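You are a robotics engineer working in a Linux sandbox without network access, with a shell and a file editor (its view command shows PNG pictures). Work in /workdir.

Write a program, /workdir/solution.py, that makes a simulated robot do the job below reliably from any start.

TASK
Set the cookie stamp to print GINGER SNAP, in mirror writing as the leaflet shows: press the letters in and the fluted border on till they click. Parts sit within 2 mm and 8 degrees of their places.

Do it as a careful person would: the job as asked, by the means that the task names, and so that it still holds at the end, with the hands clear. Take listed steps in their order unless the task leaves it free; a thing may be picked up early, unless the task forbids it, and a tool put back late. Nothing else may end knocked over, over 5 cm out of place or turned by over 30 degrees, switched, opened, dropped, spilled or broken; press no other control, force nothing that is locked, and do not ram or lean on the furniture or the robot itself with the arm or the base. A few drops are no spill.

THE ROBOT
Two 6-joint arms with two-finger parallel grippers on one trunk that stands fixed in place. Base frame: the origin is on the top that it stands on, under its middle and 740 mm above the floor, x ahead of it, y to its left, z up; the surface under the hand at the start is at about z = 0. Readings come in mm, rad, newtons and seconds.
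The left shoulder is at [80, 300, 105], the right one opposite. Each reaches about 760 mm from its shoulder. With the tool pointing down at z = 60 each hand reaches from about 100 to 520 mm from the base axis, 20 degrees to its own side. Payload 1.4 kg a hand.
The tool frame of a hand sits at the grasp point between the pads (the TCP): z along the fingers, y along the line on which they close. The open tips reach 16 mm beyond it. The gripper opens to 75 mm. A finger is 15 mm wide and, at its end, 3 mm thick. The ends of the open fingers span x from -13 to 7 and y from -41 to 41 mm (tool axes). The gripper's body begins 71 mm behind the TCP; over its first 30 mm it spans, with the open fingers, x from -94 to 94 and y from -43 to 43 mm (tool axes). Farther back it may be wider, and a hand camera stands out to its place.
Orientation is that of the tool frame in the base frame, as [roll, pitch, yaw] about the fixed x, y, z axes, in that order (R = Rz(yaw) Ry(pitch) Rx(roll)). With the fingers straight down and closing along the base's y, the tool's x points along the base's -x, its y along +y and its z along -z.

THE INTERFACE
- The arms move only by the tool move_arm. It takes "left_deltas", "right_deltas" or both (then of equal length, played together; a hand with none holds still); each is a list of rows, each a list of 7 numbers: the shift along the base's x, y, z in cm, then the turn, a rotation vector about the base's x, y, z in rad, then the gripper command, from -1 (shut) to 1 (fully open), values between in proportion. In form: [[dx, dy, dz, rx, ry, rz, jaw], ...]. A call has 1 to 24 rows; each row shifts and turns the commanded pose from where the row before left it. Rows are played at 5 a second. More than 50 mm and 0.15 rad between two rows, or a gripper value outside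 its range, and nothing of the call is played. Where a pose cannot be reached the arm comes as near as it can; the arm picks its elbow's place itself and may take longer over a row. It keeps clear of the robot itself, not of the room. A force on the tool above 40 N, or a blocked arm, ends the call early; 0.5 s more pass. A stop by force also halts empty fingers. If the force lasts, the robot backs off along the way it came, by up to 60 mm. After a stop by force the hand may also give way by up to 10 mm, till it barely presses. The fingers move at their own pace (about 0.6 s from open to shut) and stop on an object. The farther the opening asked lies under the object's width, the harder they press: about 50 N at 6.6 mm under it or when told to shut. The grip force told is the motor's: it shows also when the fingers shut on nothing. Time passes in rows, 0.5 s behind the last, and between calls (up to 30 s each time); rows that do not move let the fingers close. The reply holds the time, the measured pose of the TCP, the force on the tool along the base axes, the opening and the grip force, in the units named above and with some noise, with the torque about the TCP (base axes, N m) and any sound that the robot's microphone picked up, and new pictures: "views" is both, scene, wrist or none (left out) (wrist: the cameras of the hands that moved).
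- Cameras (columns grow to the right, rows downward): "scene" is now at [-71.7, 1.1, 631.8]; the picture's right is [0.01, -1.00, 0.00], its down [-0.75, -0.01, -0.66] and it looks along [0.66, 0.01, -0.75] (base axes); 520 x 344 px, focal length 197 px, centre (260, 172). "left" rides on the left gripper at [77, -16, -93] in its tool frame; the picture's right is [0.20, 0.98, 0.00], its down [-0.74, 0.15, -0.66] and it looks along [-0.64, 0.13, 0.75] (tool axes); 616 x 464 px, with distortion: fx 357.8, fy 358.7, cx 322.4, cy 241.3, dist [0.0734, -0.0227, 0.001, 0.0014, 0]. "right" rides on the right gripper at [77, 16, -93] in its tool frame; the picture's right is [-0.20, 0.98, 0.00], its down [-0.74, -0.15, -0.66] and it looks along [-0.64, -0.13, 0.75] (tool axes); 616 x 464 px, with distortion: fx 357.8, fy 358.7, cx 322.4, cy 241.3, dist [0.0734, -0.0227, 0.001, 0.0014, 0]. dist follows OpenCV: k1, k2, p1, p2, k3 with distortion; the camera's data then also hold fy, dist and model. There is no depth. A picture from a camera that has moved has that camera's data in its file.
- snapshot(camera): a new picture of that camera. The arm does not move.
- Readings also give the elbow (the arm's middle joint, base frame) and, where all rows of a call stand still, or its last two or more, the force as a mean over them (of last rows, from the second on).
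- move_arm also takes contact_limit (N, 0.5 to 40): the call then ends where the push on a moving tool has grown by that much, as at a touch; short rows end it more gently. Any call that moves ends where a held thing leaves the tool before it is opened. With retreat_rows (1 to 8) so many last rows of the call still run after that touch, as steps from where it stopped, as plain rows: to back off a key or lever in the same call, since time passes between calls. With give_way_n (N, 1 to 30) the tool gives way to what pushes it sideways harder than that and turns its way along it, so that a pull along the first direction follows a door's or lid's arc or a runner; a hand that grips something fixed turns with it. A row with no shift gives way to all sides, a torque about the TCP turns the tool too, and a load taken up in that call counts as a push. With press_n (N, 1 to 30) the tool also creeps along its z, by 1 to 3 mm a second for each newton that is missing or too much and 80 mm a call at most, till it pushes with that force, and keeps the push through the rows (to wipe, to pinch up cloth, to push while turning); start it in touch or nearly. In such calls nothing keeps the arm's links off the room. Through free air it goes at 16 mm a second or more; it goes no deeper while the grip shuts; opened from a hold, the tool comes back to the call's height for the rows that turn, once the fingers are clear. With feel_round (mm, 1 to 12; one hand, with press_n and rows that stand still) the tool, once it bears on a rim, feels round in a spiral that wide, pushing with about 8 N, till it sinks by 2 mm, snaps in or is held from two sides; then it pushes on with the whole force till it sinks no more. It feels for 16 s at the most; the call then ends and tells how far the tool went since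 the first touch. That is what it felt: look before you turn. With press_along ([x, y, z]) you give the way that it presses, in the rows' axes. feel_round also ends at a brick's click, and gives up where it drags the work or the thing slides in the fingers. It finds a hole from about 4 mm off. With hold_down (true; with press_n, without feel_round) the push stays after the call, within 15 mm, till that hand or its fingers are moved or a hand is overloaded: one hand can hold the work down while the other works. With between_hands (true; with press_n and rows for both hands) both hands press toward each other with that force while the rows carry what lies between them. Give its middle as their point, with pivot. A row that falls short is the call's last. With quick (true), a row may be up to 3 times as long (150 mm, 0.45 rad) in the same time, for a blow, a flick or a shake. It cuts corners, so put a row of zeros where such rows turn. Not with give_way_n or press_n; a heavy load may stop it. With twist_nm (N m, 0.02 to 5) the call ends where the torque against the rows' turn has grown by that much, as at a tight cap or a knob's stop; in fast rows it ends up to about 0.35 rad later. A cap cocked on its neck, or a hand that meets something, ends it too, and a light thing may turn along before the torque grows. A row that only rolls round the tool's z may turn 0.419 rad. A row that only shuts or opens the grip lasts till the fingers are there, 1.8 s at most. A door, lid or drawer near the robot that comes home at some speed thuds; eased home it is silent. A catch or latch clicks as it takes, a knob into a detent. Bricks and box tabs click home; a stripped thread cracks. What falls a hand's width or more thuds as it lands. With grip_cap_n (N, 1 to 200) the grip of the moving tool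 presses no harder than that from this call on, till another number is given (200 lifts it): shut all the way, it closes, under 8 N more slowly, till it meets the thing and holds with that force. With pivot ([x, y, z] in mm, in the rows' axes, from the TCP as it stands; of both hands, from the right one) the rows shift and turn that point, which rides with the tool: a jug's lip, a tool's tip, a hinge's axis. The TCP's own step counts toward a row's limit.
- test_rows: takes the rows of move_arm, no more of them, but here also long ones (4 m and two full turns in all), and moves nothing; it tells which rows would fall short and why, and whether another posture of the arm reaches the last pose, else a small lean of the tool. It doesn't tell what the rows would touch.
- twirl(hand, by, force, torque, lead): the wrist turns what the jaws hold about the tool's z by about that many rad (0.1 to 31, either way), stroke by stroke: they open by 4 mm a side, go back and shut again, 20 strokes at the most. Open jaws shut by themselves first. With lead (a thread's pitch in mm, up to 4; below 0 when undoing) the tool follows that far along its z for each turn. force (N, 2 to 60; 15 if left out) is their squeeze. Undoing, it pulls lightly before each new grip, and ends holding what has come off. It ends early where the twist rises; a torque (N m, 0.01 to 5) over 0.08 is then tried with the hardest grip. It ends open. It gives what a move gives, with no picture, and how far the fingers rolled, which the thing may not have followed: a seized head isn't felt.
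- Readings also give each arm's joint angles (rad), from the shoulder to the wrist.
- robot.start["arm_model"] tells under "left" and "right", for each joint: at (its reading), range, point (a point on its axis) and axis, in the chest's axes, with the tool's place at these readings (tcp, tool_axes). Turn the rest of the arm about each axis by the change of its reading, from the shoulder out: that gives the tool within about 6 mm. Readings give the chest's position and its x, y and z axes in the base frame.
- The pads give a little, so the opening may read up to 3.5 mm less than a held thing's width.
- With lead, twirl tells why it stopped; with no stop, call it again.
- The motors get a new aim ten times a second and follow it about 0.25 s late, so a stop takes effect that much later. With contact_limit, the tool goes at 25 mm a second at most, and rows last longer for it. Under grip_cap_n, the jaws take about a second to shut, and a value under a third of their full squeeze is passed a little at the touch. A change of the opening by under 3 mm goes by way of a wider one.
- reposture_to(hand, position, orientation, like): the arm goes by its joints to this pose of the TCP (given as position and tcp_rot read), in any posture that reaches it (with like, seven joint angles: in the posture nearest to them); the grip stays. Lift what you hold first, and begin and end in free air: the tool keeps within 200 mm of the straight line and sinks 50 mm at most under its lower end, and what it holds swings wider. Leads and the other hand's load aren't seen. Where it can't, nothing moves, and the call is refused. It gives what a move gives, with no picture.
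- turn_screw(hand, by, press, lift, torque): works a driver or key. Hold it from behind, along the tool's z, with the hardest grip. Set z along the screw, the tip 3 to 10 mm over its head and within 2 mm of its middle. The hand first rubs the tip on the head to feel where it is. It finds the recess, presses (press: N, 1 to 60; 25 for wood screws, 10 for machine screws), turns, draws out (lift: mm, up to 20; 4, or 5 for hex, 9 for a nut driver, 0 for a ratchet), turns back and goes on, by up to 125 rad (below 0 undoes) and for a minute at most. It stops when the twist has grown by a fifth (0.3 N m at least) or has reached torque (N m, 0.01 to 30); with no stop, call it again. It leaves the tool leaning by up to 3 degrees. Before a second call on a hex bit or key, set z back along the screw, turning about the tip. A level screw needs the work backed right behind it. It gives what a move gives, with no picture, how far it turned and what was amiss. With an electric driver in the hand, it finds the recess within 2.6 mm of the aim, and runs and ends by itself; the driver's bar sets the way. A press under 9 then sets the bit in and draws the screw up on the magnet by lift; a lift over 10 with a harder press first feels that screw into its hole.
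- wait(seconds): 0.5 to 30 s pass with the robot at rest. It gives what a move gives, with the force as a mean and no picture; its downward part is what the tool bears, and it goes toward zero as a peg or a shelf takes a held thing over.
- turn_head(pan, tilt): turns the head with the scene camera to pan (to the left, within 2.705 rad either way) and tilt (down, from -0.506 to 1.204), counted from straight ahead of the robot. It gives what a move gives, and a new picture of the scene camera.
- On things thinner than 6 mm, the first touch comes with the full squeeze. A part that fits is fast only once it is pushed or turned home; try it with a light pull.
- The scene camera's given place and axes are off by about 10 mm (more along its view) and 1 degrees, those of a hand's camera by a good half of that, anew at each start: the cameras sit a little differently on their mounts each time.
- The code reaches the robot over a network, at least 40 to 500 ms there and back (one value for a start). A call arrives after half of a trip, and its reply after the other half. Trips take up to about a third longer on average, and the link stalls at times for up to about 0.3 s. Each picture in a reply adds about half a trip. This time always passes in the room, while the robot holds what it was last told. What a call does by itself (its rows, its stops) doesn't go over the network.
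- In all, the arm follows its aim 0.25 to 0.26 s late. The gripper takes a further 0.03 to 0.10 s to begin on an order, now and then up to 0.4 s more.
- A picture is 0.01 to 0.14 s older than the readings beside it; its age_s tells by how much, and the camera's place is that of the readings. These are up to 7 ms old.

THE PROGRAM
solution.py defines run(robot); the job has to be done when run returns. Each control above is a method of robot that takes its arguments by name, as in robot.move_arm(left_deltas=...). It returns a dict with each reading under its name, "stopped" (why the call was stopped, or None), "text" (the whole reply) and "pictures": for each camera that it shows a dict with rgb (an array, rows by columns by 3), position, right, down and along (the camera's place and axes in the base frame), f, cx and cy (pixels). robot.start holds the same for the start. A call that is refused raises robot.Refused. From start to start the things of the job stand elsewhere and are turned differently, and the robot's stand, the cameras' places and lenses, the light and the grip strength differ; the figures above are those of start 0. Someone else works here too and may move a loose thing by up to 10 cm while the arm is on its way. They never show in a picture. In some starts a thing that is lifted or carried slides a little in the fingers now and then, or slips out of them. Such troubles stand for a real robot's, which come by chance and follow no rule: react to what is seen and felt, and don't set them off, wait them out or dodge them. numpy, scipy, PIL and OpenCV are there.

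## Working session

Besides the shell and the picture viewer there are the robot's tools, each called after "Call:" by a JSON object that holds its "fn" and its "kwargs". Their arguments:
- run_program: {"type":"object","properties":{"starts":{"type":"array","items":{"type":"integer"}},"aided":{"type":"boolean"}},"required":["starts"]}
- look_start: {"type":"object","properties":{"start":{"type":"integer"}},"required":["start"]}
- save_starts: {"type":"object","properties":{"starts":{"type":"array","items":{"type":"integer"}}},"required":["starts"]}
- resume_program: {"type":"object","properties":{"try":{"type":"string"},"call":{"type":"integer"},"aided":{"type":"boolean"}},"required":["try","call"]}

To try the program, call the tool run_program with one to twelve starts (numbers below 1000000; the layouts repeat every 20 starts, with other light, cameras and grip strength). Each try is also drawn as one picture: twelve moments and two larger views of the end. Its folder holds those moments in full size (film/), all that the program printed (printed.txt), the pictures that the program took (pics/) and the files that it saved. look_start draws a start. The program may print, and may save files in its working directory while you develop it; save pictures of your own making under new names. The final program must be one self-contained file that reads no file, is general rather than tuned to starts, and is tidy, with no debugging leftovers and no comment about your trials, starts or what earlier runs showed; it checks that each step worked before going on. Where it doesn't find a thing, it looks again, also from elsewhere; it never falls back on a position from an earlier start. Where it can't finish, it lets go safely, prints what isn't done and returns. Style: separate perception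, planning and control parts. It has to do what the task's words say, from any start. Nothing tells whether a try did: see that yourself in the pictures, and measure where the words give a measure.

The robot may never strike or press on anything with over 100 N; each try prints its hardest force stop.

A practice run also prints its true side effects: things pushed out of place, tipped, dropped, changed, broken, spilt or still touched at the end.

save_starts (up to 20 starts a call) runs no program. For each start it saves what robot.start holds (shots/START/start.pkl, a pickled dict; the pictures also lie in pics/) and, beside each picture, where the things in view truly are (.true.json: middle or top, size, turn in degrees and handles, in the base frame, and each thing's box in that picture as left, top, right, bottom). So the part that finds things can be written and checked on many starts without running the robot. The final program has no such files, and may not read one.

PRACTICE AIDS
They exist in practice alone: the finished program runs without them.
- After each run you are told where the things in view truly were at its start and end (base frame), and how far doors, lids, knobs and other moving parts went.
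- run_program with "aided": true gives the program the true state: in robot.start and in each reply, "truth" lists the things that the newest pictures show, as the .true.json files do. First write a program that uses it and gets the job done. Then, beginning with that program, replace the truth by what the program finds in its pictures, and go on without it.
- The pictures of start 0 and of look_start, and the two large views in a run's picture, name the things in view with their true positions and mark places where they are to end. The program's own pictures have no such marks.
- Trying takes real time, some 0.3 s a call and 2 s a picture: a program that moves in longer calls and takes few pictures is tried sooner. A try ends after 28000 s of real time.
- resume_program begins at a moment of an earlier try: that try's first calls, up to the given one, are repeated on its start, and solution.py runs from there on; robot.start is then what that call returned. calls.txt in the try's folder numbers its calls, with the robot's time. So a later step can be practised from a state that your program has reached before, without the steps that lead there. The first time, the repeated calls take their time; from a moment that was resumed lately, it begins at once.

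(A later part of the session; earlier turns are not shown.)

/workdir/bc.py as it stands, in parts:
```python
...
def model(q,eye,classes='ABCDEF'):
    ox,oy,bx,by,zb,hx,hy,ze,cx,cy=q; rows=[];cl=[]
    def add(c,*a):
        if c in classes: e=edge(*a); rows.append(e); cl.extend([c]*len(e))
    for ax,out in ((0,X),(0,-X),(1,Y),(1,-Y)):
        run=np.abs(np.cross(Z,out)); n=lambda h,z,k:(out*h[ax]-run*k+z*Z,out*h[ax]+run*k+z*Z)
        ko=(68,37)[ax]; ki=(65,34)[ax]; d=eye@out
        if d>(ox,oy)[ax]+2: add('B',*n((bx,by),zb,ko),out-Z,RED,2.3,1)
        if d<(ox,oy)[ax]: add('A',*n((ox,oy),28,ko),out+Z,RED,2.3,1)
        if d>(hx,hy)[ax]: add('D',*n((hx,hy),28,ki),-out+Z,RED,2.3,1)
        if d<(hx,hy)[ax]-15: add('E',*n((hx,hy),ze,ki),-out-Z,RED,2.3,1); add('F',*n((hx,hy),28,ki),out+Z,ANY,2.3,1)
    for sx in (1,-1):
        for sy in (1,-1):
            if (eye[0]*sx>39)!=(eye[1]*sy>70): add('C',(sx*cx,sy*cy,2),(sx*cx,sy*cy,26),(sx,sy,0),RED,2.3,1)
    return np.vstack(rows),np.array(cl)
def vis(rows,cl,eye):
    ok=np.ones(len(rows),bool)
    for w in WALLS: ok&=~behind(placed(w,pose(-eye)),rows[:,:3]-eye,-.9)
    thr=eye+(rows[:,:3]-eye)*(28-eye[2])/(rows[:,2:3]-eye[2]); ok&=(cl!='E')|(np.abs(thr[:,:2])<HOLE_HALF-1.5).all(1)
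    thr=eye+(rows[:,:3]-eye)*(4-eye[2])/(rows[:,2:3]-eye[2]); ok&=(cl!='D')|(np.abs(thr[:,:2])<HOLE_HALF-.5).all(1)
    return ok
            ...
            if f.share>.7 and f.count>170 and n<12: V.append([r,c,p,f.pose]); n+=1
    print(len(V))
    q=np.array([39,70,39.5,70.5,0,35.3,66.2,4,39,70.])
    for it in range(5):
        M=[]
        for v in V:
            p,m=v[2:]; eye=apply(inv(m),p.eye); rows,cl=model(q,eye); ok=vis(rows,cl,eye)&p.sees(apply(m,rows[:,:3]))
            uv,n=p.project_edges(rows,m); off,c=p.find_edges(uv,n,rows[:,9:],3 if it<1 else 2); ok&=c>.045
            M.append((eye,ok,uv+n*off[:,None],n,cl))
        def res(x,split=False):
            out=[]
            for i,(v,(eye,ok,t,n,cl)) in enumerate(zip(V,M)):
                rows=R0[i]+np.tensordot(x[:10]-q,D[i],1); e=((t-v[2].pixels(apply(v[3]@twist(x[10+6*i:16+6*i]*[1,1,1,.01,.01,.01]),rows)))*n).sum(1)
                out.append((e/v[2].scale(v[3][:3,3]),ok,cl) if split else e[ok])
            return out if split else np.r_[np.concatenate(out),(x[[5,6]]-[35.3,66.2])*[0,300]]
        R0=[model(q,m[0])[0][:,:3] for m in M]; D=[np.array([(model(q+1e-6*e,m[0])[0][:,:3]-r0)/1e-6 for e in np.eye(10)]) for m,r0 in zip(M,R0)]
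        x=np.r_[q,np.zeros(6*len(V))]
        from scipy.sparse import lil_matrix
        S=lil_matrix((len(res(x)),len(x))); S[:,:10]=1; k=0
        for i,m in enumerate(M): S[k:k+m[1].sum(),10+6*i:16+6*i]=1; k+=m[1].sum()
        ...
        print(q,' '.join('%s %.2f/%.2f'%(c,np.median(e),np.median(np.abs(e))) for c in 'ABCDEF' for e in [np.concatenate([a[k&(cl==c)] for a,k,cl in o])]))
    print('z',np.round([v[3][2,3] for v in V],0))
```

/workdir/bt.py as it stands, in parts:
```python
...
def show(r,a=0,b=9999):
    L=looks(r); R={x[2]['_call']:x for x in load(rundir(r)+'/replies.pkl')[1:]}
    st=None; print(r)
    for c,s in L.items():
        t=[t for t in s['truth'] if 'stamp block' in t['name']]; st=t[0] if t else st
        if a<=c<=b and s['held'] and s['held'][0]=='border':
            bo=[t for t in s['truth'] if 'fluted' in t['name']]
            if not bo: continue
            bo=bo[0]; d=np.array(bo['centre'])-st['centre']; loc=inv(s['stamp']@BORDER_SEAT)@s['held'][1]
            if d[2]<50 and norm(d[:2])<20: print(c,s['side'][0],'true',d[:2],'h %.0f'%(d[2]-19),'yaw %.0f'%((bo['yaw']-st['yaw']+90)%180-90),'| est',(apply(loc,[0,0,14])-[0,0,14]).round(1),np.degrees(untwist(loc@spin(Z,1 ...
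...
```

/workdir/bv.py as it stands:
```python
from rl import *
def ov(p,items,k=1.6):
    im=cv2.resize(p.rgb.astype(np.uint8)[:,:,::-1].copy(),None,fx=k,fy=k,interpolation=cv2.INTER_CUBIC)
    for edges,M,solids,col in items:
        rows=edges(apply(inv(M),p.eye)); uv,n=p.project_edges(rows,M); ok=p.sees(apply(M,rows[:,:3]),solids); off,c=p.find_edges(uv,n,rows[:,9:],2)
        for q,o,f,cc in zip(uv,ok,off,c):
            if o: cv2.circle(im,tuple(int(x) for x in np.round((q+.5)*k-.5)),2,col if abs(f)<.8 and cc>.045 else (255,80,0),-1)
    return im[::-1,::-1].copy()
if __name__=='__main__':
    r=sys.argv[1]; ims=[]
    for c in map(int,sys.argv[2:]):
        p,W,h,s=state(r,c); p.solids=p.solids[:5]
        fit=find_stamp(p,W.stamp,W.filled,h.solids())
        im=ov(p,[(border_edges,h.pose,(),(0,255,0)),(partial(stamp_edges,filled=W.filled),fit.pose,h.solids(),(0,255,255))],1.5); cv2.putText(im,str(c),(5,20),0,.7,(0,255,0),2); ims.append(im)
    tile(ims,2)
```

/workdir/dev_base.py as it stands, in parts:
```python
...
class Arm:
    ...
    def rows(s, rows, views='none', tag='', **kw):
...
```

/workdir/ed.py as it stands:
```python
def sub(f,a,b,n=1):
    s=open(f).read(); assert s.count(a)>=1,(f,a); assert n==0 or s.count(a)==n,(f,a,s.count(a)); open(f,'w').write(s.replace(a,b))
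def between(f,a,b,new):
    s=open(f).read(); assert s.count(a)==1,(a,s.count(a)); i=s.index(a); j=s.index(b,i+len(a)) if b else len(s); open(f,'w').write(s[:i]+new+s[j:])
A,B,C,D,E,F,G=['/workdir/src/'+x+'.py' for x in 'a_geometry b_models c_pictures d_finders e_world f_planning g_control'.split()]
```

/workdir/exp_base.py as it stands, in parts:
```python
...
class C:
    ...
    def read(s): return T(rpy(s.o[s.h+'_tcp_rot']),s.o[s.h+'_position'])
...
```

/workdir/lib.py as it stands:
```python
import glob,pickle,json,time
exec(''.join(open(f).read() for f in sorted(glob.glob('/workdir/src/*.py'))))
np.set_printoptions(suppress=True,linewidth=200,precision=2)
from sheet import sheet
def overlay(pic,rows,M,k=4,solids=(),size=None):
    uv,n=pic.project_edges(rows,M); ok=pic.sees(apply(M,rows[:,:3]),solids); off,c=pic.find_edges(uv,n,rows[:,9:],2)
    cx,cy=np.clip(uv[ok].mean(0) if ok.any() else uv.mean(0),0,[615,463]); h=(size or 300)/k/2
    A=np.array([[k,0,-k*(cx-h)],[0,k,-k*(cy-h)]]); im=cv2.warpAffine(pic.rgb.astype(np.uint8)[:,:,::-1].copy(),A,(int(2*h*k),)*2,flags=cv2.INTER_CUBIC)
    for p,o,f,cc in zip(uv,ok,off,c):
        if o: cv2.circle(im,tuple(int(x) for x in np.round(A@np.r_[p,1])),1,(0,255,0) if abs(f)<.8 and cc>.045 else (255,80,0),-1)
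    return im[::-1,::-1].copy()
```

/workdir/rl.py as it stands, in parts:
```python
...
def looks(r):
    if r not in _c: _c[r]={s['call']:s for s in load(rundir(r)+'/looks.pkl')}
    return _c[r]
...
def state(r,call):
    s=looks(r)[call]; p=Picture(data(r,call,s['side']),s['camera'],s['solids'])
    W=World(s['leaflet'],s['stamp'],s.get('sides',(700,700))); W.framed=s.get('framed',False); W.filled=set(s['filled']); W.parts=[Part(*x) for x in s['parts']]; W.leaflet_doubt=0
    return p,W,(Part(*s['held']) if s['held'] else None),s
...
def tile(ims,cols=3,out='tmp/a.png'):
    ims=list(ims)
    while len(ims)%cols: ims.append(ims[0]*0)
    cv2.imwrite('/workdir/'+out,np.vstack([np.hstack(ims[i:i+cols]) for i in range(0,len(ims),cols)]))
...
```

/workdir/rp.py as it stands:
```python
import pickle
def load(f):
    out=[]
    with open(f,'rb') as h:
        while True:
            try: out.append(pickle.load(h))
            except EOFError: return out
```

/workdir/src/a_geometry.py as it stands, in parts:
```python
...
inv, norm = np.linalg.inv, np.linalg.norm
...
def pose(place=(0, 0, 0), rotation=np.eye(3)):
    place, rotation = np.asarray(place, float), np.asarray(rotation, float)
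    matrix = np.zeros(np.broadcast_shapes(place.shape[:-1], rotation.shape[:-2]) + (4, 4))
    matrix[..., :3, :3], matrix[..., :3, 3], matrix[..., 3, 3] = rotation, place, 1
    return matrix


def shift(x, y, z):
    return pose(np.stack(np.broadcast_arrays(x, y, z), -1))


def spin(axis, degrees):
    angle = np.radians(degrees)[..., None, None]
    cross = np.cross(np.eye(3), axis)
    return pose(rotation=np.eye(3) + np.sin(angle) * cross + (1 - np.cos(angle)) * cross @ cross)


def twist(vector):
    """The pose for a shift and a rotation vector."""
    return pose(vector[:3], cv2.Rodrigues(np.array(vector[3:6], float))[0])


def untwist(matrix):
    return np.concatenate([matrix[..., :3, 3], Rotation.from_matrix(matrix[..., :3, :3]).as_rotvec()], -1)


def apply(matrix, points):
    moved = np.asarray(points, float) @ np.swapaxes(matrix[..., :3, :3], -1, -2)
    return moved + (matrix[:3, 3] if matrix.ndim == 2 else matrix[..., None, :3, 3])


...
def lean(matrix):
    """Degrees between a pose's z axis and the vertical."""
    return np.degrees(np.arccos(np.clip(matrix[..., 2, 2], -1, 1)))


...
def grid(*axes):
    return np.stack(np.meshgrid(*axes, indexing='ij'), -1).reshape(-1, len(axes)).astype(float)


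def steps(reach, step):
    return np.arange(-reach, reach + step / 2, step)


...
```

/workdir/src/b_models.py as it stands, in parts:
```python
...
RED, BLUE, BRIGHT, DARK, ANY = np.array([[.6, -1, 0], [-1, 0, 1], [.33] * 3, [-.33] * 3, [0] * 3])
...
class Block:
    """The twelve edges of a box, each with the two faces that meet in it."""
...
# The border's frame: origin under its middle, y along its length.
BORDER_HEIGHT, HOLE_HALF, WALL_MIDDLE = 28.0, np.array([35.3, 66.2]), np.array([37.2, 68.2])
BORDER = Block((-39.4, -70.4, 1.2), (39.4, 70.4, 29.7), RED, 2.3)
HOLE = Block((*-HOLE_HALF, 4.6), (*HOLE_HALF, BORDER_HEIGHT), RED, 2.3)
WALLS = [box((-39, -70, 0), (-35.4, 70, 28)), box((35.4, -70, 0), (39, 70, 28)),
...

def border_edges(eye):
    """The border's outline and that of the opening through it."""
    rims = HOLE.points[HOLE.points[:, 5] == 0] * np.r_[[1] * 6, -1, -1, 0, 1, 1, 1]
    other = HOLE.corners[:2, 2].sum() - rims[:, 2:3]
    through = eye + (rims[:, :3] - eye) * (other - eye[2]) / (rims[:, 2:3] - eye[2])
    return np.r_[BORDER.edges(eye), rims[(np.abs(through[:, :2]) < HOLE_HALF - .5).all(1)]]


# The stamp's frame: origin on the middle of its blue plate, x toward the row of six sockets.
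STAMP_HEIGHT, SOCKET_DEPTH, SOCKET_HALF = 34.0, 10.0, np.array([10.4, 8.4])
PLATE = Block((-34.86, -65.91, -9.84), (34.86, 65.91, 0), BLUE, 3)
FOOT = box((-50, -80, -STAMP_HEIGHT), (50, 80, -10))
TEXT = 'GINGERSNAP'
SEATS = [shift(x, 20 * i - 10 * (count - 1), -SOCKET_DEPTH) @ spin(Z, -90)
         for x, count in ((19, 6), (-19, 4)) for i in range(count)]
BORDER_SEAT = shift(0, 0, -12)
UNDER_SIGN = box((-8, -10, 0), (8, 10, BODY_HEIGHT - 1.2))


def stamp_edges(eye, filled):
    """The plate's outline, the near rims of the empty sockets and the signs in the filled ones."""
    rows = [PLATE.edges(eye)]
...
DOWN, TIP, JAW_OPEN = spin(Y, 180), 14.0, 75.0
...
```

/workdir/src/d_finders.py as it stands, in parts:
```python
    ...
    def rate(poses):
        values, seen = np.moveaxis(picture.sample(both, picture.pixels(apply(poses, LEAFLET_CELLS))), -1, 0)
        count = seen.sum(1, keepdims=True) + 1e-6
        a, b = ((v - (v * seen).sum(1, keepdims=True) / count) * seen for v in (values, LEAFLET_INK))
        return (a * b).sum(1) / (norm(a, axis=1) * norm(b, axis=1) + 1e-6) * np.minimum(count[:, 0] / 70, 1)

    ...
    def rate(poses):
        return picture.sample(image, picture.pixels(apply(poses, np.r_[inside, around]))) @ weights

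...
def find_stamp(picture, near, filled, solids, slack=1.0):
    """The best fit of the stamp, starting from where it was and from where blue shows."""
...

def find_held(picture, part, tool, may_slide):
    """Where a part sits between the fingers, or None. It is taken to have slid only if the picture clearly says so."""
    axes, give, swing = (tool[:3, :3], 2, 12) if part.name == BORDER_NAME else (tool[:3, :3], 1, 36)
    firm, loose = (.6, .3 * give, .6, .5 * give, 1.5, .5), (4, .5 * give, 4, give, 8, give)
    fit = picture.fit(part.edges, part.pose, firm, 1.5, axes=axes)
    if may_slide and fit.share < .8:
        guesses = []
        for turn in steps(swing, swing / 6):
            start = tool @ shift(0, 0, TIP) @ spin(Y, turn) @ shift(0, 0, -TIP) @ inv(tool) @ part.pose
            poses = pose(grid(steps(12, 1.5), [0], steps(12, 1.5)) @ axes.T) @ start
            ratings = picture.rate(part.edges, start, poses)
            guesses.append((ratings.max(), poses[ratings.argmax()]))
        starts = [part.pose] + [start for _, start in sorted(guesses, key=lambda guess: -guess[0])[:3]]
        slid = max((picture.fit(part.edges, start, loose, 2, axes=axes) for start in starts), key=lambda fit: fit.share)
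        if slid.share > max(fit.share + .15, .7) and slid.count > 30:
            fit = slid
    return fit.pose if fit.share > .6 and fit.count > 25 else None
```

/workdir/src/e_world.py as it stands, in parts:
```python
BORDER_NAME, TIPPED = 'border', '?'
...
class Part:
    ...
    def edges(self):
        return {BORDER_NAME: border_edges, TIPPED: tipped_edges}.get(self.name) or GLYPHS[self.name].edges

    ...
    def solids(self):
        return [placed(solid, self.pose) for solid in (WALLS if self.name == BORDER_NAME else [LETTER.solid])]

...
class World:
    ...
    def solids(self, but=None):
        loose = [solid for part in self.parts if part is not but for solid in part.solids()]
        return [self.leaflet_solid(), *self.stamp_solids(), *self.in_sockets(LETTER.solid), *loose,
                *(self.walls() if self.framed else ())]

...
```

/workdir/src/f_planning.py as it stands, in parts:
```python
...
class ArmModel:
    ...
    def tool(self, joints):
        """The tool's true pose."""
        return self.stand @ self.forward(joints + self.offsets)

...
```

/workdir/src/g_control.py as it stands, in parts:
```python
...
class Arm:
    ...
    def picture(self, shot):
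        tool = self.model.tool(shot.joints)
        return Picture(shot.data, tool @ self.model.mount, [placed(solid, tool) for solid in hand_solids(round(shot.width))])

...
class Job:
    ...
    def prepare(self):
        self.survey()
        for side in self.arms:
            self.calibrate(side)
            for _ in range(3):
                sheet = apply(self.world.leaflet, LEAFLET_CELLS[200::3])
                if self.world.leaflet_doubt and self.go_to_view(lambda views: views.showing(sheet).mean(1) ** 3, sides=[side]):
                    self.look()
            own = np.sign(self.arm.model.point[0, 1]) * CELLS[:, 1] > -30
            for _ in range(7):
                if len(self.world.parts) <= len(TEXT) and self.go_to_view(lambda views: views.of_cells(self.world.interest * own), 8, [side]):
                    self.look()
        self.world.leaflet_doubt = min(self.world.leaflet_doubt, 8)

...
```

```bash
cd /workdir; git init -q . 2>/dev/null; printf 'runs\nkeep\nshots\ntmp\npics\nstart0\n__pycache__\n' > .gitignore; git add -A >/dev/null 2>&1; git -c user.name=me -c user.email=me@x commit -qm "run 016 state" ; python - <<'E'
from ed import *
sub(B,"""28.0, np.array([35.3, 66.2]), np.array([37.2, 68.2])
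BORDER = Block((-39.4, -70.4, 1.2), (39.4, 70.4, 29.7), RED, 2.3)
HOLE = Block((*-HOLE_HALF, 4.6), (*HOLE_HALF, BORDER_HEIGHT), RED, 2.3)""",
"""28.0, np.array([35.6, 66.4]), np.array([37.2, 68.2])
BORDER = Block((-39.4, -70.6, .7), (39.4, 70.6, BORDER_HEIGHT), RED, 2.3)
HOLE = Block((*-HOLE_HALF, 2.5), (*HOLE_HALF, BORDER_HEIGHT), RED, 2.3)""")
between(B,"def border_edges(eye):","# The stamp's frame",'''def border_edges(eye):
    """The border's outline and that of the opening through it.

    Seen at a flat angle, the top of a far wall may glare; from near, the crease inside it stands in for it.
    """
    outline = BORDER.edges(eye)
    outline[:, :2] -= .45 * outline[:, 6:8] * np.abs(outline[:, 5:6])
    rims = HOLE.points[HOLE.points[:, 5] == 0] * np.r_[[1] * 6, -1, -1, 0, 1, 1, 1]
    other = HOLE.corners[:2, 2].sum() - rims[:, 2:3]
    through = eye + (rims[:, :3] - eye) * (other - eye[2]) / (rims[:, 2:3] - eye[2])
    creases = rims[((eye - rims[:, :3]) * rims[:, 6:9]).sum(1) > 15] * np.r_[[1] * 9, ANY]

    def glaring(rows):
        distance = norm(eye - rows[:, :3], axis=1)
        return (rows[:, 2] == BORDER_HEIGHT) & (distance < 260) & (eye[2] - BORDER_HEIGHT < .68 * distance)

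    return np.r_[outline[~glaring(outline)], creases[glaring(creases)],
                 rims[(np.abs(through[:, :2]) < HOLE_HALF - .5).all(1)]]


''')
between(D,"def find_held(","zzzz" and None,'''def find_held(picture, part, tool, may_slide):
    """Where a part sits between the fingers, or None. It has slid only if the picture clearly says so."""
    large, axes = part.name == BORDER_NAME, tool[:3, :3]
    give, slide, swing, lead = (2, 6, 9, .04) if large else (1, 12, 36, .15)
    firm, loose = (.6, .3 * give, .6, .5 * give, 1.5, .5), (4, .5 * give, 4, give, 8, give)
    fit = picture.fit(part.edges, part.pose, firm, 1.5, axes=axes)
    if (may_slide or large) and fit.share < .8:
        guesses = []
        for turn in steps(swing, swing / 6):
            start = tool @ shift(0, 0, TIP) @ spin(Y, turn) @ shift(0, 0, -TIP) @ inv(tool) @ part.pose
            poses = pose(grid(steps(slide, slide / 8), [0], steps(slide, slide / 8)) @ axes.T) @ start
            ratings = picture.rate(part.edges, start, poses, width=1 / give)
            guesses.append((ratings.max(), poses[ratings.argmax()]))
        starts = [part.pose] + [start for _, start in sorted(guesses, key=lambda guess: -guess[0])[:2 + give]]
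        slid = max((picture.fit(part.edges, start, loose, 2 / give, axes=axes) for start in starts),
                   key=lambda fit: fit.share)
        if slid.share > max(fit.share + lead, .6 + lead) and slid.count > 30:
            fit = slid
    return fit.pose if fit.share > .55 and fit.count > 25 else None
''')
E
cat > bh.py <<'E'
from rl import *
def track(r):
    st=None; grip=None
    for c,s in looks(r).items():
        t=[t for t in s['truth'] if 'stamp block' in t['name']]; st=t[0] if t else st
        if not(s['held'] and s['held'][0]=='border'): grip=None; continue
        p,W,h,s=state(r,c); p.solids=p.solids[:5]
        if grip is None: grip=s['grip']
        h.pose=s['tool']@inv(grip); t0=time.time(); m=find_held(p,h,s['tool'],True); t0=time.time()-t0
        if m is not None: h.pose=m; grip=inv(m)@s['tool']
        sh=p.fit(border_edges,h.pose,[.01]*6,.5).share
        bo=[t for t in s['truth'] if 'fluted' in t['name']][0]; d=np.array(bo['centre'])-st['centre']-[0,0,19]
        f=find_stamp(p,W.stamp,W.filled,h.solids()); loc=inv(f.pose@BORDER_SEAT)@h.pose
        print(r[4:],c,s['side'][0],d,bo['tilt'],'| %5.1f %5.1f %5.1f l%.1f'%(*(apply(loc,[0,0,14])-[0,0,14]-d),lean(loc)) if norm(d)<60 else '|','%.2f'%sh,m is not None,(untwist(inv(DOWN)@grip)*np.repeat([1,57.3],3)).round(1),'st %.2f %d'%(f.share,f.count),'%.1fs'%t0)
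for r in sys.argv[1:]: track(r)
E
python bh.py 016_start3 016_start15 016_start17 016_start5
```

```text
start3 419 r [ -25. -292.   35.] 0 | 0.72 True [ 11.7 -67.7 -28.9   0.3  -9.1   0.5] st 0.15 34 0.2s
start3 421 r [ 8. -4. 46.] 1 |  -0.9   1.2   1.9 l1.0 0.76 True [  9.9 -68.6 -25.3   0.1 -11.2   0.4] st 0.98 98 0.2s
start3 424 r [ 0. -1. 31.] 1 |  -0.4   1.0   1.3 l1.3 0.74 True [ 10.1 -68.6 -25.5   0.2 -11.1   0.5] st 0.95 143 0.2s
start3 428 r [-2.  1. 22.] 1 |  -0.3   0.8   1.0 l0.8 0.76 True [ 10.1 -68.6 -25.5   0.2 -11.1   0.5] st 0.90 129 0.2s
start3 431 r [ 0. -1.  4.] 4 |   0.5   0.1   0.2 l3.8 0.66 True [ 11.  -68.1 -27.9   0.5  -8.4   0.9] st 0.95 116 0.1s
start3 433 r [ 0. -1.  5.] 4 |   0.9  -0.1  -0.8 l4.0 0.70 True [ 11.3 -67.9 -28.2   0.4  -8.2   0.8] st 0.98 120 0.1s
start3 436 r [ 1. -5. 44.] 1 |   0.5   0.6   0.2 l0.3 0.73 True [ 10.9 -68.2 -28.    0.6  -8.8   0.9] st 0.99 147 0.1s
start3 439 r [-6. -1. 33.] 3 |  -1.0   0.9   1.5 l5.7 0.81 True [  9.6 -68.7 -24.8   0.1 -11.2   0.4] st 0.95 151 0.1s
start3 443 r [-5.  3. 22.] 3 |  -1.5   0.8   0.6 l1.0 0.74 True [  8.2 -68.8 -27.4   0.1  -6.8   0.4] st 0.93 140 0.1s
start3 446 r [ 0. -5.  7.] 5 |   1.4   0.1  -1.0 l5.0 0.64 True [ 11.2 -67.9 -28.2   0.4  -7.7   0.6] st 0.99 125 0.1s
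start3 449 r [-2. -1. 52.] 3 |   0.6   0.9  -0.9 l2.5 0.66 True [ 10.6 -68.1 -27.7   0.3  -8.4   0.6] st 0.99 173 0.1s
start3 452 r [-3.  0. 36.] 3 |  -0.2   0.4  -0.7 l2.6 0.71 True [ 10.9 -68.1 -28.    0.7  -8.5   1. ] st 0.95 158 0.1s
start3 456 r [-4.  1. 21.] 3 |   1.4   0.9  -0.2 l3.0 0.73 True [ 10.9 -68.1 -27.8   0.4  -7.9   0.7] st 0.92 152 0.1s
start3 459 r [ 0. -1.  2.] 2 |  -0.7   0.9   2.9 l1.5 0.67 True [  9.5 -68.5 -25.5   0.8  -6.5   0.8] st 0.98 120 0.2s
start3 462 r [-2. -3. 51.] 3 |  -0.5   1.4   1.6 l4.4 0.88 True [ 10.  -68.6 -25.8   0.5  -9.7   0.8] st 0.99 161 0.1s
start3 465 r [-3.  1. 35.] 3 |  -0.0   0.9  -0.2 l2.9 0.75 True [ 10.9 -68.2 -27.9   1.   -8.4   1.1] st 0.93 156 0.1s
start3 469 r [-5.  2. 22.] 4 |   0.1   0.4  -1.4 l0.7 0.79 True [ 10.2 -67.9 -29.6   0.4  -5.    0.7] st 0.90 140 0.2s
start3 472 r [0. 0. 2.] 1 |   2.5  -1.0  -3.1 l3.2 0.71 True [ 11.8 -67.  -31.7   0.3  -3.8   0.4] st 0.97 124 0.2s
start3 475 r [-7.  0. 50.] 3 |  -0.2   0.9  -0.5 l3.1 0.75 True [ 10.8 -68.1 -27.9   0.7  -8.2   0.8] st 0.99 179 0.2s
start3 478 r [-2.  1. 34.] 2 |  -0.1   0.5   0.4 l2.5 0.85 True [ 10.7 -68.3 -27.7   0.7  -8.4   1. ] st 0.94 157 0.0s
start3 482 r [-4.  2. 23.] 3 |   2.0  -0.4  -2.3 l1.9 0.69 True [ 10.8 -67.4 -30.    0.5  -3.    0.6] st 0.91 165 0.2s
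start3 484 r [ 0.  4. 12.] 1 |   3.0  -0.2  -2.1 l4.7 0.65 True [ 11.3 -67.2 -30.7   0.9  -2.7   0.8] st 0.89 152 0.2s
start3 487 r [-283.  -53.   38.] 3 | 0.87 True [ 11.  -68.  -28.3   0.2  -7.9   0.5] st 0.86 75 0.2s
start3 502 l [-280.  -53.   31.] 1 | 0.93 True [ -7.5 -68.1 -29.    0.6  -0.2 179.9] st 0.18 44 0.0s
start3 504 l [-10.   8.  48.] 0 |   4.4   1.9   1.9 l2.9 0.87 True [ -7.1 -68.3 -28.2   0.9  -0.1 180. ] st 0.38 94 0.0s
start3 506 l [-82. -11.  97.] 16 | 0.85 True [ -7.1 -68.3 -28.4   0.6  -0.2 179.9] st 0.45 102 0.0s
start3 508 l [ -89. -150.  108.] 16 | 0.85 True [  -6.9  -68.3  -28.1   -0.7   -0.1 -180. ] st 0.89 249 0.0s
start3 510 l [ 0.  0. 45.] 1 |  -0.4   0.4   0.1 l0.6 0.86 True [ -7.  -68.4 -28.1   0.8   0.  180. ] st 0.96 216 0.0s
start3 513 l [ 1.  0. 29.] 0 |  -0.4  -0.2   0.8 l0.3 0.88 True [ -7.1 -68.3 -28.2   1.   -0.3 179.9] st 0.98 237 0.0s
start3 517 l [ 0. -1. 19.] 1 |   0.5   0.1  -0.4 l0.4 0.89 True [ -7.2 -68.4 -28.4   0.8  -0.3 179.9] st 0.98 245 0.0s
start15 450 r [  46. -296.   34.] 0 | 0.72 True [ 11.2 -67.7 -30.    0.3  -9.2   0.5] st 0.89 49 0.1s
start15 452 r [-15.  -2.  48.] 1 |   1.2  -0.0  -0.9 l1.2 0.71 True [ 10.8 -67.8 -29.6   0.4  -9.3   0.5] st 0.96 170 0.2s
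start15 455 r [-3.  0. 30.] 1 |  -0.5  -0.2   1.8 l1.0 0.75 True [  9.3 -68.4 -26.7   0.4 -10.9   0.5] st 0.94 150 0.1s
start15 459 r [-1.  0. 21.] 1 |   0.6   0.2   0.3 l6.9 0.66 True [  7.7 -68.2 -26.4  -1.2  -2.9  -0.5] st 0.87 157 0.2s
start17 336 r [  40. -295.   34.] 0 | 0.84 True [ 11.7 -67.9 -30.6   0.4  -8.9   0.5] st 0.58 49 0.1s
start17 338 r [10.  0. 47.] 0 |  -0.1  -0.1   1.0 l0.5 0.77 True [ 11.5 -67.9 -30.1   0.3  -9.4   0.3] st 0.99 139 0.1s
start17 341 r [ 1. -1. 31.] 1 |  -0.1  -0.7  -0.7 l1.4 0.84 True [ 11.6 -67.9 -30.6   0.3  -9.    0.4] st 0.87 126 0.0s
start17 345 r [-2.  0. 18.] 1 |   0.5   0.0   0.4 l0.5 0.70 True [ 11.6 -67.9 -30.5   0.5  -9.2   0.3] st 0.88 137 0.2s
start5 492 r [ -10. -302.   34.] 0 | 0.98 True [ 11.8  68.6 -30.6   0.   -9.4   0.1] st 0.47 115 0.0s
start5 494 r [-2.  2. 45.] 0 |   0.2   0.9  -0.1 l1.0 0.92 True [ 11.   68.4 -29.5   0.3  -9.9   0.4] st 0.87 166 0.0s
start5 497 r [ 1.  1. 30.] 2 |   0.5  -0.0  -1.0 l4.2 0.91 True [ 10.9  68.3 -29.2   0.4 -10.    0.5] st 0.89 139 0.0s
start5 501 r [-2.  1. 19.] 1 |   1.2  -0.4  -0.8 l1.6 0.82 True [ 10.8  68.4 -29.4   0.4  -9.8   0.6] st 0.92 170 0.0sbash: git: command not found
```

```bash
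cd /workdir; cp -r src src_016; python - <<'E'
from bv import *
ims=[]
for r,c,c0 in [('016_start15',455,450),('016_start15',459,450),('016_start3',419,419),('016_start17',345,336)]:
    p,W,h,s=state(r,c); p.solids=p.solids[:5]
    m=s['tool']@inv(DOWN@twist(np.array([11.2,-67.8,-29.5,.3/57.3,-9.3/57.3,.5/57.3])))
    f=p.fit(border_edges,m,(.6,.6,.6,1,1.5,.5),1.5,axes=s['tool'][:3,:3]); print(f.share,f.count)
    im=ov(p,[(border_edges,f.pose,(),(0,255,0))],2.4)[330:1000,:950]; ims.append((255*(im/255.)**.8).astype(np.uint8))
tile(ims,2)
E
```

```text
0.6594594594594595 122
0.6338797814207651 116
0.7413793103448276 129
0.6626506024096386 110
```

View /workdir/tmp/a.png

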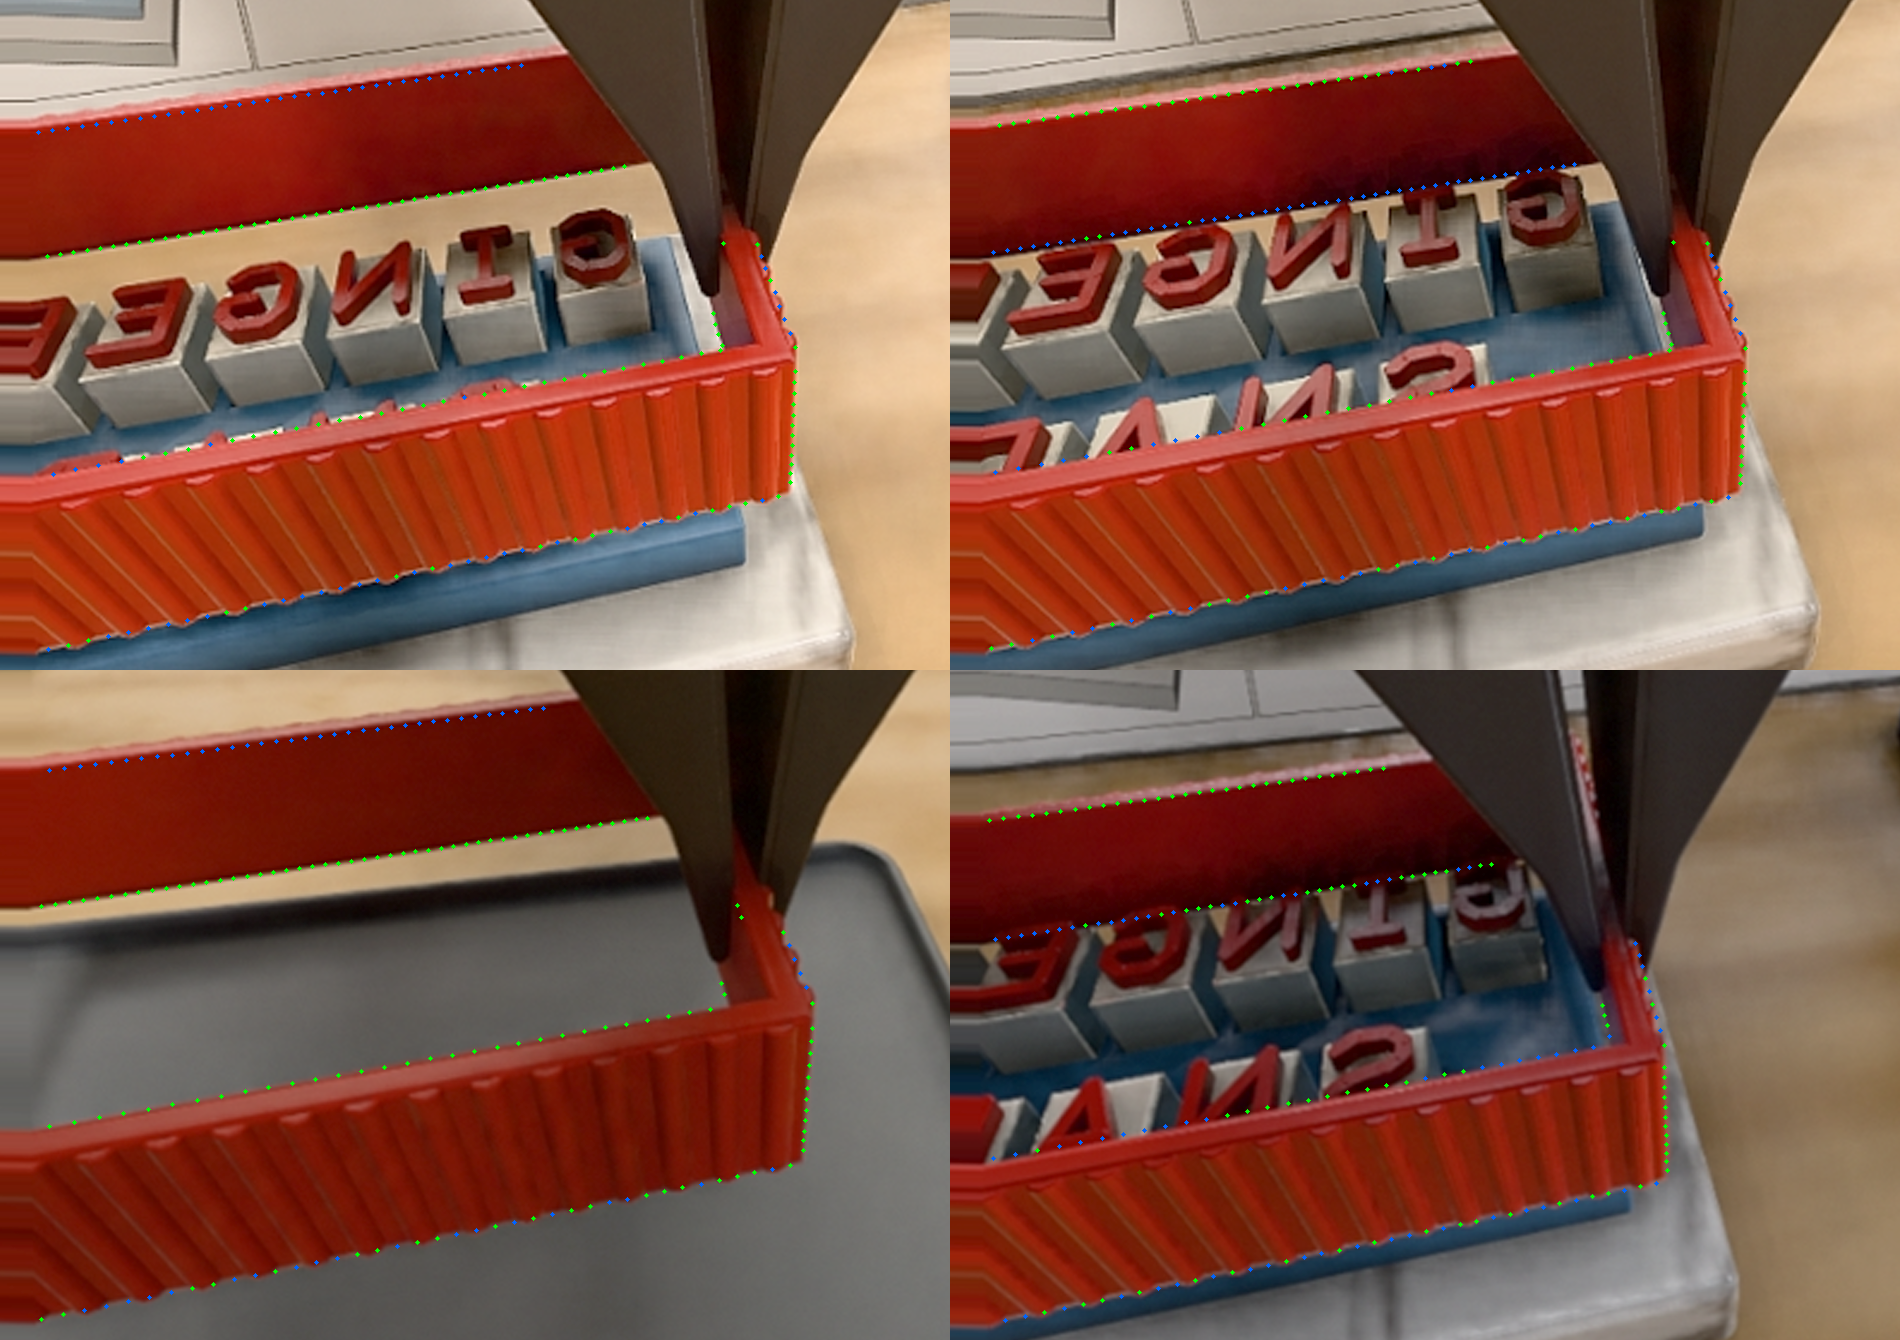

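```bash
cd /workdir; python - <<'E'
s=open('bc.py').read()
s=s.replace("ox,oy,bx,by,zb,hx,hy,ze,cx,cy=q;","ox,oy,bx,by,zb,hx,hy,ze,cx,cy,de,df,zf,za=q;")
s=s.replace("add('E',*n((hx,hy),ze,ki)","add('E',*n((hx+de,hy+de),ze,ki)").replace("add('F',*n((hx,hy),28,ki)","add('F',*n((hx+df,hy+df),zf,ki)").replace("add('A',*n((ox,oy),28,ko)","add('A',*n((ox,oy),za,ko)")
s=s.replace("q=np.array([39,70,39.5,70.5,0,35.3,66.2,4,39,70.])","q=np.array([39.8,70.6,39.4,70.6,.7,35.6,66.4,0,38.9,70.2,1.4,0,28,27.7])")
s=s.replace("x[:10]","x[:14]").replace("10+6*i:16+6*i","14+6*i:20+6*i").replace("np.eye(10)","np.eye(14)").replace("S[:,:10]","S[:,:14]")
s=s.replace("(x[[5,6]]-[35.3,66.2])*[0,300]","np.repeat((x[9]-70.1)*3,300)")
s=s.replace("    print(len(V))","""    for r,cs in [('016_start3',(419,421,424,436,449,462,475,487,502,506,510,513)),('016_start15',(450,452,455)),('016_start17',(336,338)),('016_start5',(492,494,497)),('016_start12',(534,536,539))]:
        for c in cs:
            if c not in looks(r): continue
            p,W,h,s=state(r,c); p.solids=p.solids[:5]
            m=h.pose if s['side']=='left' or r!='016_start3' else s['tool']@inv(DOWN@twist(np.array([11,-68,-28.3,.3/57.3,-9/57.3,.5/57.3])))
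            V.append([r,c,p,p.fit(border_edges,m,(2,1,2,1,2,.5),1.5,axes=s['tool'][:3,:3]).pose])
    print(len(V))""")
s=s.replace("ok=vis(rows,cl,eye)&","d=eye-rows[:,:3]; ok=((cl!='A')|(d[:,2]>.65*norm(d,axis=1)))&vis(rows,cl,eye)&").replace("3 if it<1 else 2","3 if it<2 else 2").replace("range(5)","range(7)")
s=s.replace("    print('z'","    for v,(a,k,cl) in list(zip(V,o))[28:]: print(v[0],v[1],' '.join('%s %.2f/%d'%(c,np.median(a[k&(cl==c)]),(k&(cl==c)).sum()) for c in 'ABCDEF' if (k&(cl==c)).any()),(untwist(inv(DOWN)@inv(v[3])@looks(v[0])[v[1]]['tool'])*np.repeat([1,57.3],3)).round(1))\n    print('z'")
open('bc.py','w').write(s)
E
python bc.py
```

```text
51
[39.77 70.76 39.26 70.65  0.69 35.62 66.35  0.86 38.92 70.11  1.65 -0.09 28.32 27.82] A -0.00/0.28 B 0.00/0.25 C 0.01/0.09 D 0.01/0.10 E -0.00/0.07 F -0.00/0.12
[39.81 70.75 39.23 70.64  0.68 35.6  66.38  0.86 38.86 70.1   1.65 -0.12 28.39 27.88] A -0.02/0.27 B 0.01/0.25 C 0.01/0.10 D 0.01/0.09 E nan/nan F -0.01/0.08
[39.85 70.73 39.21 70.64  0.68 35.59 66.38  0.86 38.83 70.1   1.65 -0.1  28.38 27.92] A 0.00/0.26 B 0.01/0.26 C 0.01/0.10 D 0.01/0.09 E nan/nan F -0.00/0.08
[39.85 70.73 39.2  70.64  0.67 35.59 66.36  0.86 38.81 70.1   1.65 -0.09 28.39 27.95] A 0.01/0.27 B 0.01/0.26 C 0.01/0.10 D 0.01/0.09 E nan/nan F -0.00/0.07
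[39.86 70.72 39.19 70.64  0.66 35.58 66.36  0.86 38.8  70.1   1.65 -0.08 28.4  27.97] A 0.00/0.27 B 0.01/0.25 C 0.01/0.09 D 0.00/0.09 E nan/nan F -0.01/0.07
[39.86 70.72 39.19 70.64  0.66 35.58 66.35  0.86 38.8  70.1   1.65 -0.08 28.4  27.99] A 0.01/0.27 B 0.01/0.25 C 0.01/0.09 D 0.01/0.10 E nan/nan F -0.00/0.07
[39.86 70.71 39.19 70.63  0.67 35.58 66.35  0.86 38.79 70.1   1.65 -0.08 28.41 28.01] A -0.00/0.26 B 0.01/0.26 C 0.01/0.09 D 0.01/0.09 E nan/nan F -0.00/0.07
016_start3 419 A -0.35/8 B 0.02/37 C -0.01/10 D -0.01/30 F 0.00/42 [ 11.1 -67.9 -28.1   0.5  -9.    0.7]
016_start3 421 A -0.09/8 B -0.05/38 C -0.06/10 D -0.03/24 F 0.01/42 [ 10.9 -67.9 -28.    0.2  -8.9   0.5]
016_start3 424 A -0.20/8 B -0.09/37 C -0.03/10 D -0.02/30 F -0.00/42 [ 11.  -67.9 -28.    0.4  -9.    0.7]
016_start3 436 A -0.18/8 B -0.17/37 C -0.03/10 D -0.02/30 F 0.01/41 [ 10.8 -68.1 -27.8   0.6  -8.7   0.9]
016_start3 449 A -0.16/8 B 0.08/37 C -0.06/10 D 0.00/30 F 0.01/41 [ 10.5 -68.  -27.6   0.3  -8.2   0.5]
016_start3 462 A -0.11/8 B 0.04/38 C -0.05/10 D 0.00/30 F 0.01/41 [ 10.6 -68.  -27.7   0.3  -8.1   0.6]
016_start3 475 A -0.16/8 B 0.03/38 C -0.01/10 D -0.01/30 F -0.01/41 [ 10.7 -67.9 -27.9   0.3  -8.    0.5]
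016_start3 487 A -0.05/8 B -0.18/38 C 0.00/10 D -0.01/31 F -0.02/42 [ 11.2 -67.9 -28.6   0.3  -8.1   0.7]
016_start3 502 A -0.06/10 B 0.01/46 C 0.03/10 D 0.02/39 F -0.01/38 [ -7.4 -68.1 -28.9   0.9  -0.3 179.9]
016_start3 506 A -0.14/10 B -0.28/46 C 0.01/10 D -0.02/39 F -0.01/38 [ -7.2 -68.2 -28.7   0.6  -0.3 179.8]
016_start3 510 A -0.19/10 B -0.25/46 C 0.03/10 D 0.01/39 F -0.02/38 [  -7.   -68.3  -28.3   -0.8   -0.  -180. ]
016_start3 513 A -0.29/10 B -0.20/46 C 0.04/10 D -0.03/39 F -0.02/38 [ -7.2 -68.3 -28.5   1.1  -0.3 179.9]
016_start15 450 A -0.13/8 B 0.21/40 C -0.04/10 D 0.01/33 F 0.09/43 [ 10.5 -67.7 -29.2   0.4  -9.    0.4]
016_start15 452 A -0.07/8 B 0.14/40 C 0.03/10 D -0.02/33 F 0.06/43 [ 10.6 -67.7 -29.3   0.4  -8.9   0.4]
016_start15 455 A -0.08/8 B 0.21/40 C -0.00/10 D 0.01/33 F 0.19/43 [ 11.  -67.6 -29.8   0.4  -8.8   0.4]
016_start17 336 A -0.37/8 B -0.04/38 C 0.03/10 D -0.00/32 F 0.00/30 [ 11.9 -67.8 -30.9   0.4  -8.7   0.5]
016_start17 338 A -0.47/8 B -0.09/38 C 0.04/10 D -0.05/30 F 0.00/31 [ 11.8 -67.8 -30.5   0.3  -9.2   0.3]
016_start5 492 B -0.01/63 D -0.01/49 F -0.01/53 [ 11.7  68.6 -30.4   0.1  -9.5   0.2]
016_start5 494 B -0.07/63 D -0.04/48 F -0.01/53 [ 11.   68.5 -29.5   0.4  -9.9   0.4]
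016_start5 497 B 0.00/63 D -0.02/48 F -0.01/53 [ 10.9  68.5 -29.3   0.4 -10.1   0.4]
016_start12 534 A 0.21/9 B -0.18/46 C -0.01/10 D -0.00/39 F -0.02/38 [  9.3 -68.3 -30.5  -0.3   0.7  -0. ]
016_start12 536 A 0.22/9 B -0.22/46 C -0.03/10 D -0.02/39 F -0.01/45 [  9.5 -68.3 -30.8  -0.    0.8   0.2]
016_start12 539 A 0.05/9 B -0.21/46 C 0.00/10 D -0.03/39 F -0.01/37 [  9.3 -68.4 -30.5  -0.1   0.7   0. ]
z [  6.   5.   7.  -0.   1.   5.   6.   6.   6.   5.   6.   5.   5.   5.   7.   3.   6.   7.   5.   6.   6.   6.   6.   4.   6.   6.   6.   6.  60.  68.  55.  67.  74.  74.  73.  60.  56. 120.  68.
  53.  58.  71.  53.  58.  70.  57.  67.  53.  56.  69.  55.]
numpy/_core/fromnumeric.py:3860: RuntimeWarning: Mean of empty slice.
  return _methods._mean(a, axis=axis, dtype=dtype,
numpy/_core/_methods.py:144: RuntimeWarning: invalid value encountered in scalar divide
  ret = ret.dtype.type(ret / rcount)
```

```bash
cd /workdir; sed -i "s/    thr=eye+(rows\[:,:3\]-eye)\*(28-eye\[2\])/    ok|=cl=='E'\n&/" bc.py; python bc.py 2>/dev/null | sed -n '1p;7,20p'
```

```text
51
[39.83 70.75 39.21 70.68  0.69 35.59 66.43  2.32 38.84 70.11  0.03 -0.15 28.35 27.85] A 0.01/0.28 B 0.02/0.25 C 0.01/0.10 D 0.00/0.09 E 0.00/0.10 F 0.00/0.13
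[39.84 70.75 39.22 70.69  0.7  35.59 66.43  2.31 38.83 70.1   0.04 -0.15 28.36 27.85] A 0.01/0.28 B 0.02/0.25 C 0.02/0.10 D 0.00/0.09 E -0.00/0.10 F -0.00/0.13
016_start3 419 A -0.35/8 B -0.03/37 C -0.04/10 D -0.02/30 E 0.09/49 F 0.22/42 [ 11.1 -67.9 -28.2   0.6  -9.1   0.7]
016_start3 421 A -0.13/8 B -0.16/38 C -0.09/10 D -0.05/24 E 0.09/50 F 0.25/42 [ 11.  -67.9 -28.1   0.2  -9.1   0.5]
016_start3 424 A -0.16/8 B -0.15/37 C -0.06/10 D -0.02/30 E 0.10/49 F 0.12/42 [ 11.  -68.  -28.    0.4  -9.1   0.7]
016_start3 436 A -0.16/8 B -0.18/37 C -0.08/10 D -0.03/30 E 0.06/49 F 0.07/41 [ 10.7 -68.1 -27.8   0.5  -8.8   0.9]
016_start3 449 A -0.18/8 B 0.03/37 C -0.08/10 D -0.01/30 E 0.06/49 F 0.12/41 [ 10.5 -68.1 -27.6   0.2  -8.3   0.5]
016_start3 462 A -0.13/8 B -0.01/37 C -0.11/10 D -0.02/30 E 0.08/49 F 0.12/41 [ 10.6 -68.  -27.7   0.3  -8.2   0.6]
016_start3 475 A -0.20/8 B -0.02/38 C -0.02/10 D -0.02/30 E 0.11/49 F 0.16/41 [ 10.7 -68.  -27.9   0.3  -8.1   0.5]
016_start3 487 A -0.09/8 B -0.11/38 C 0.01/10 D -0.01/31 E -0.06/50 F -0.14/42 [ 11.2 -67.9 -28.5   0.3  -7.9   0.7]
016_start3 502 A -0.05/10 B 0.04/46 C 0.04/10 D 0.02/39 E -0.06/51 F -0.09/38 [ -7.4 -68.1 -28.8   0.7  -0.3 179.9]
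016_start3 506 A -0.11/10 B -0.26/46 C 0.02/10 D -0.02/39 E -0.02/51 F -0.04/38 [ -7.2 -68.2 -28.7   0.5  -0.3 179.8]
016_start3 510 A -0.19/10 B -0.20/46 C 0.04/10 D -0.00/39 E -0.02/51 F -0.05/38 [  -7.   -68.3  -28.2   -0.7   -0.  -180. ]
016_start3 513 A -0.32/10 B -0.17/46 C 0.05/10 D -0.04/39 E -0.04/50 F -0.09/38 [ -7.2 -68.3 -28.3   0.9  -0.3 179.9]
```

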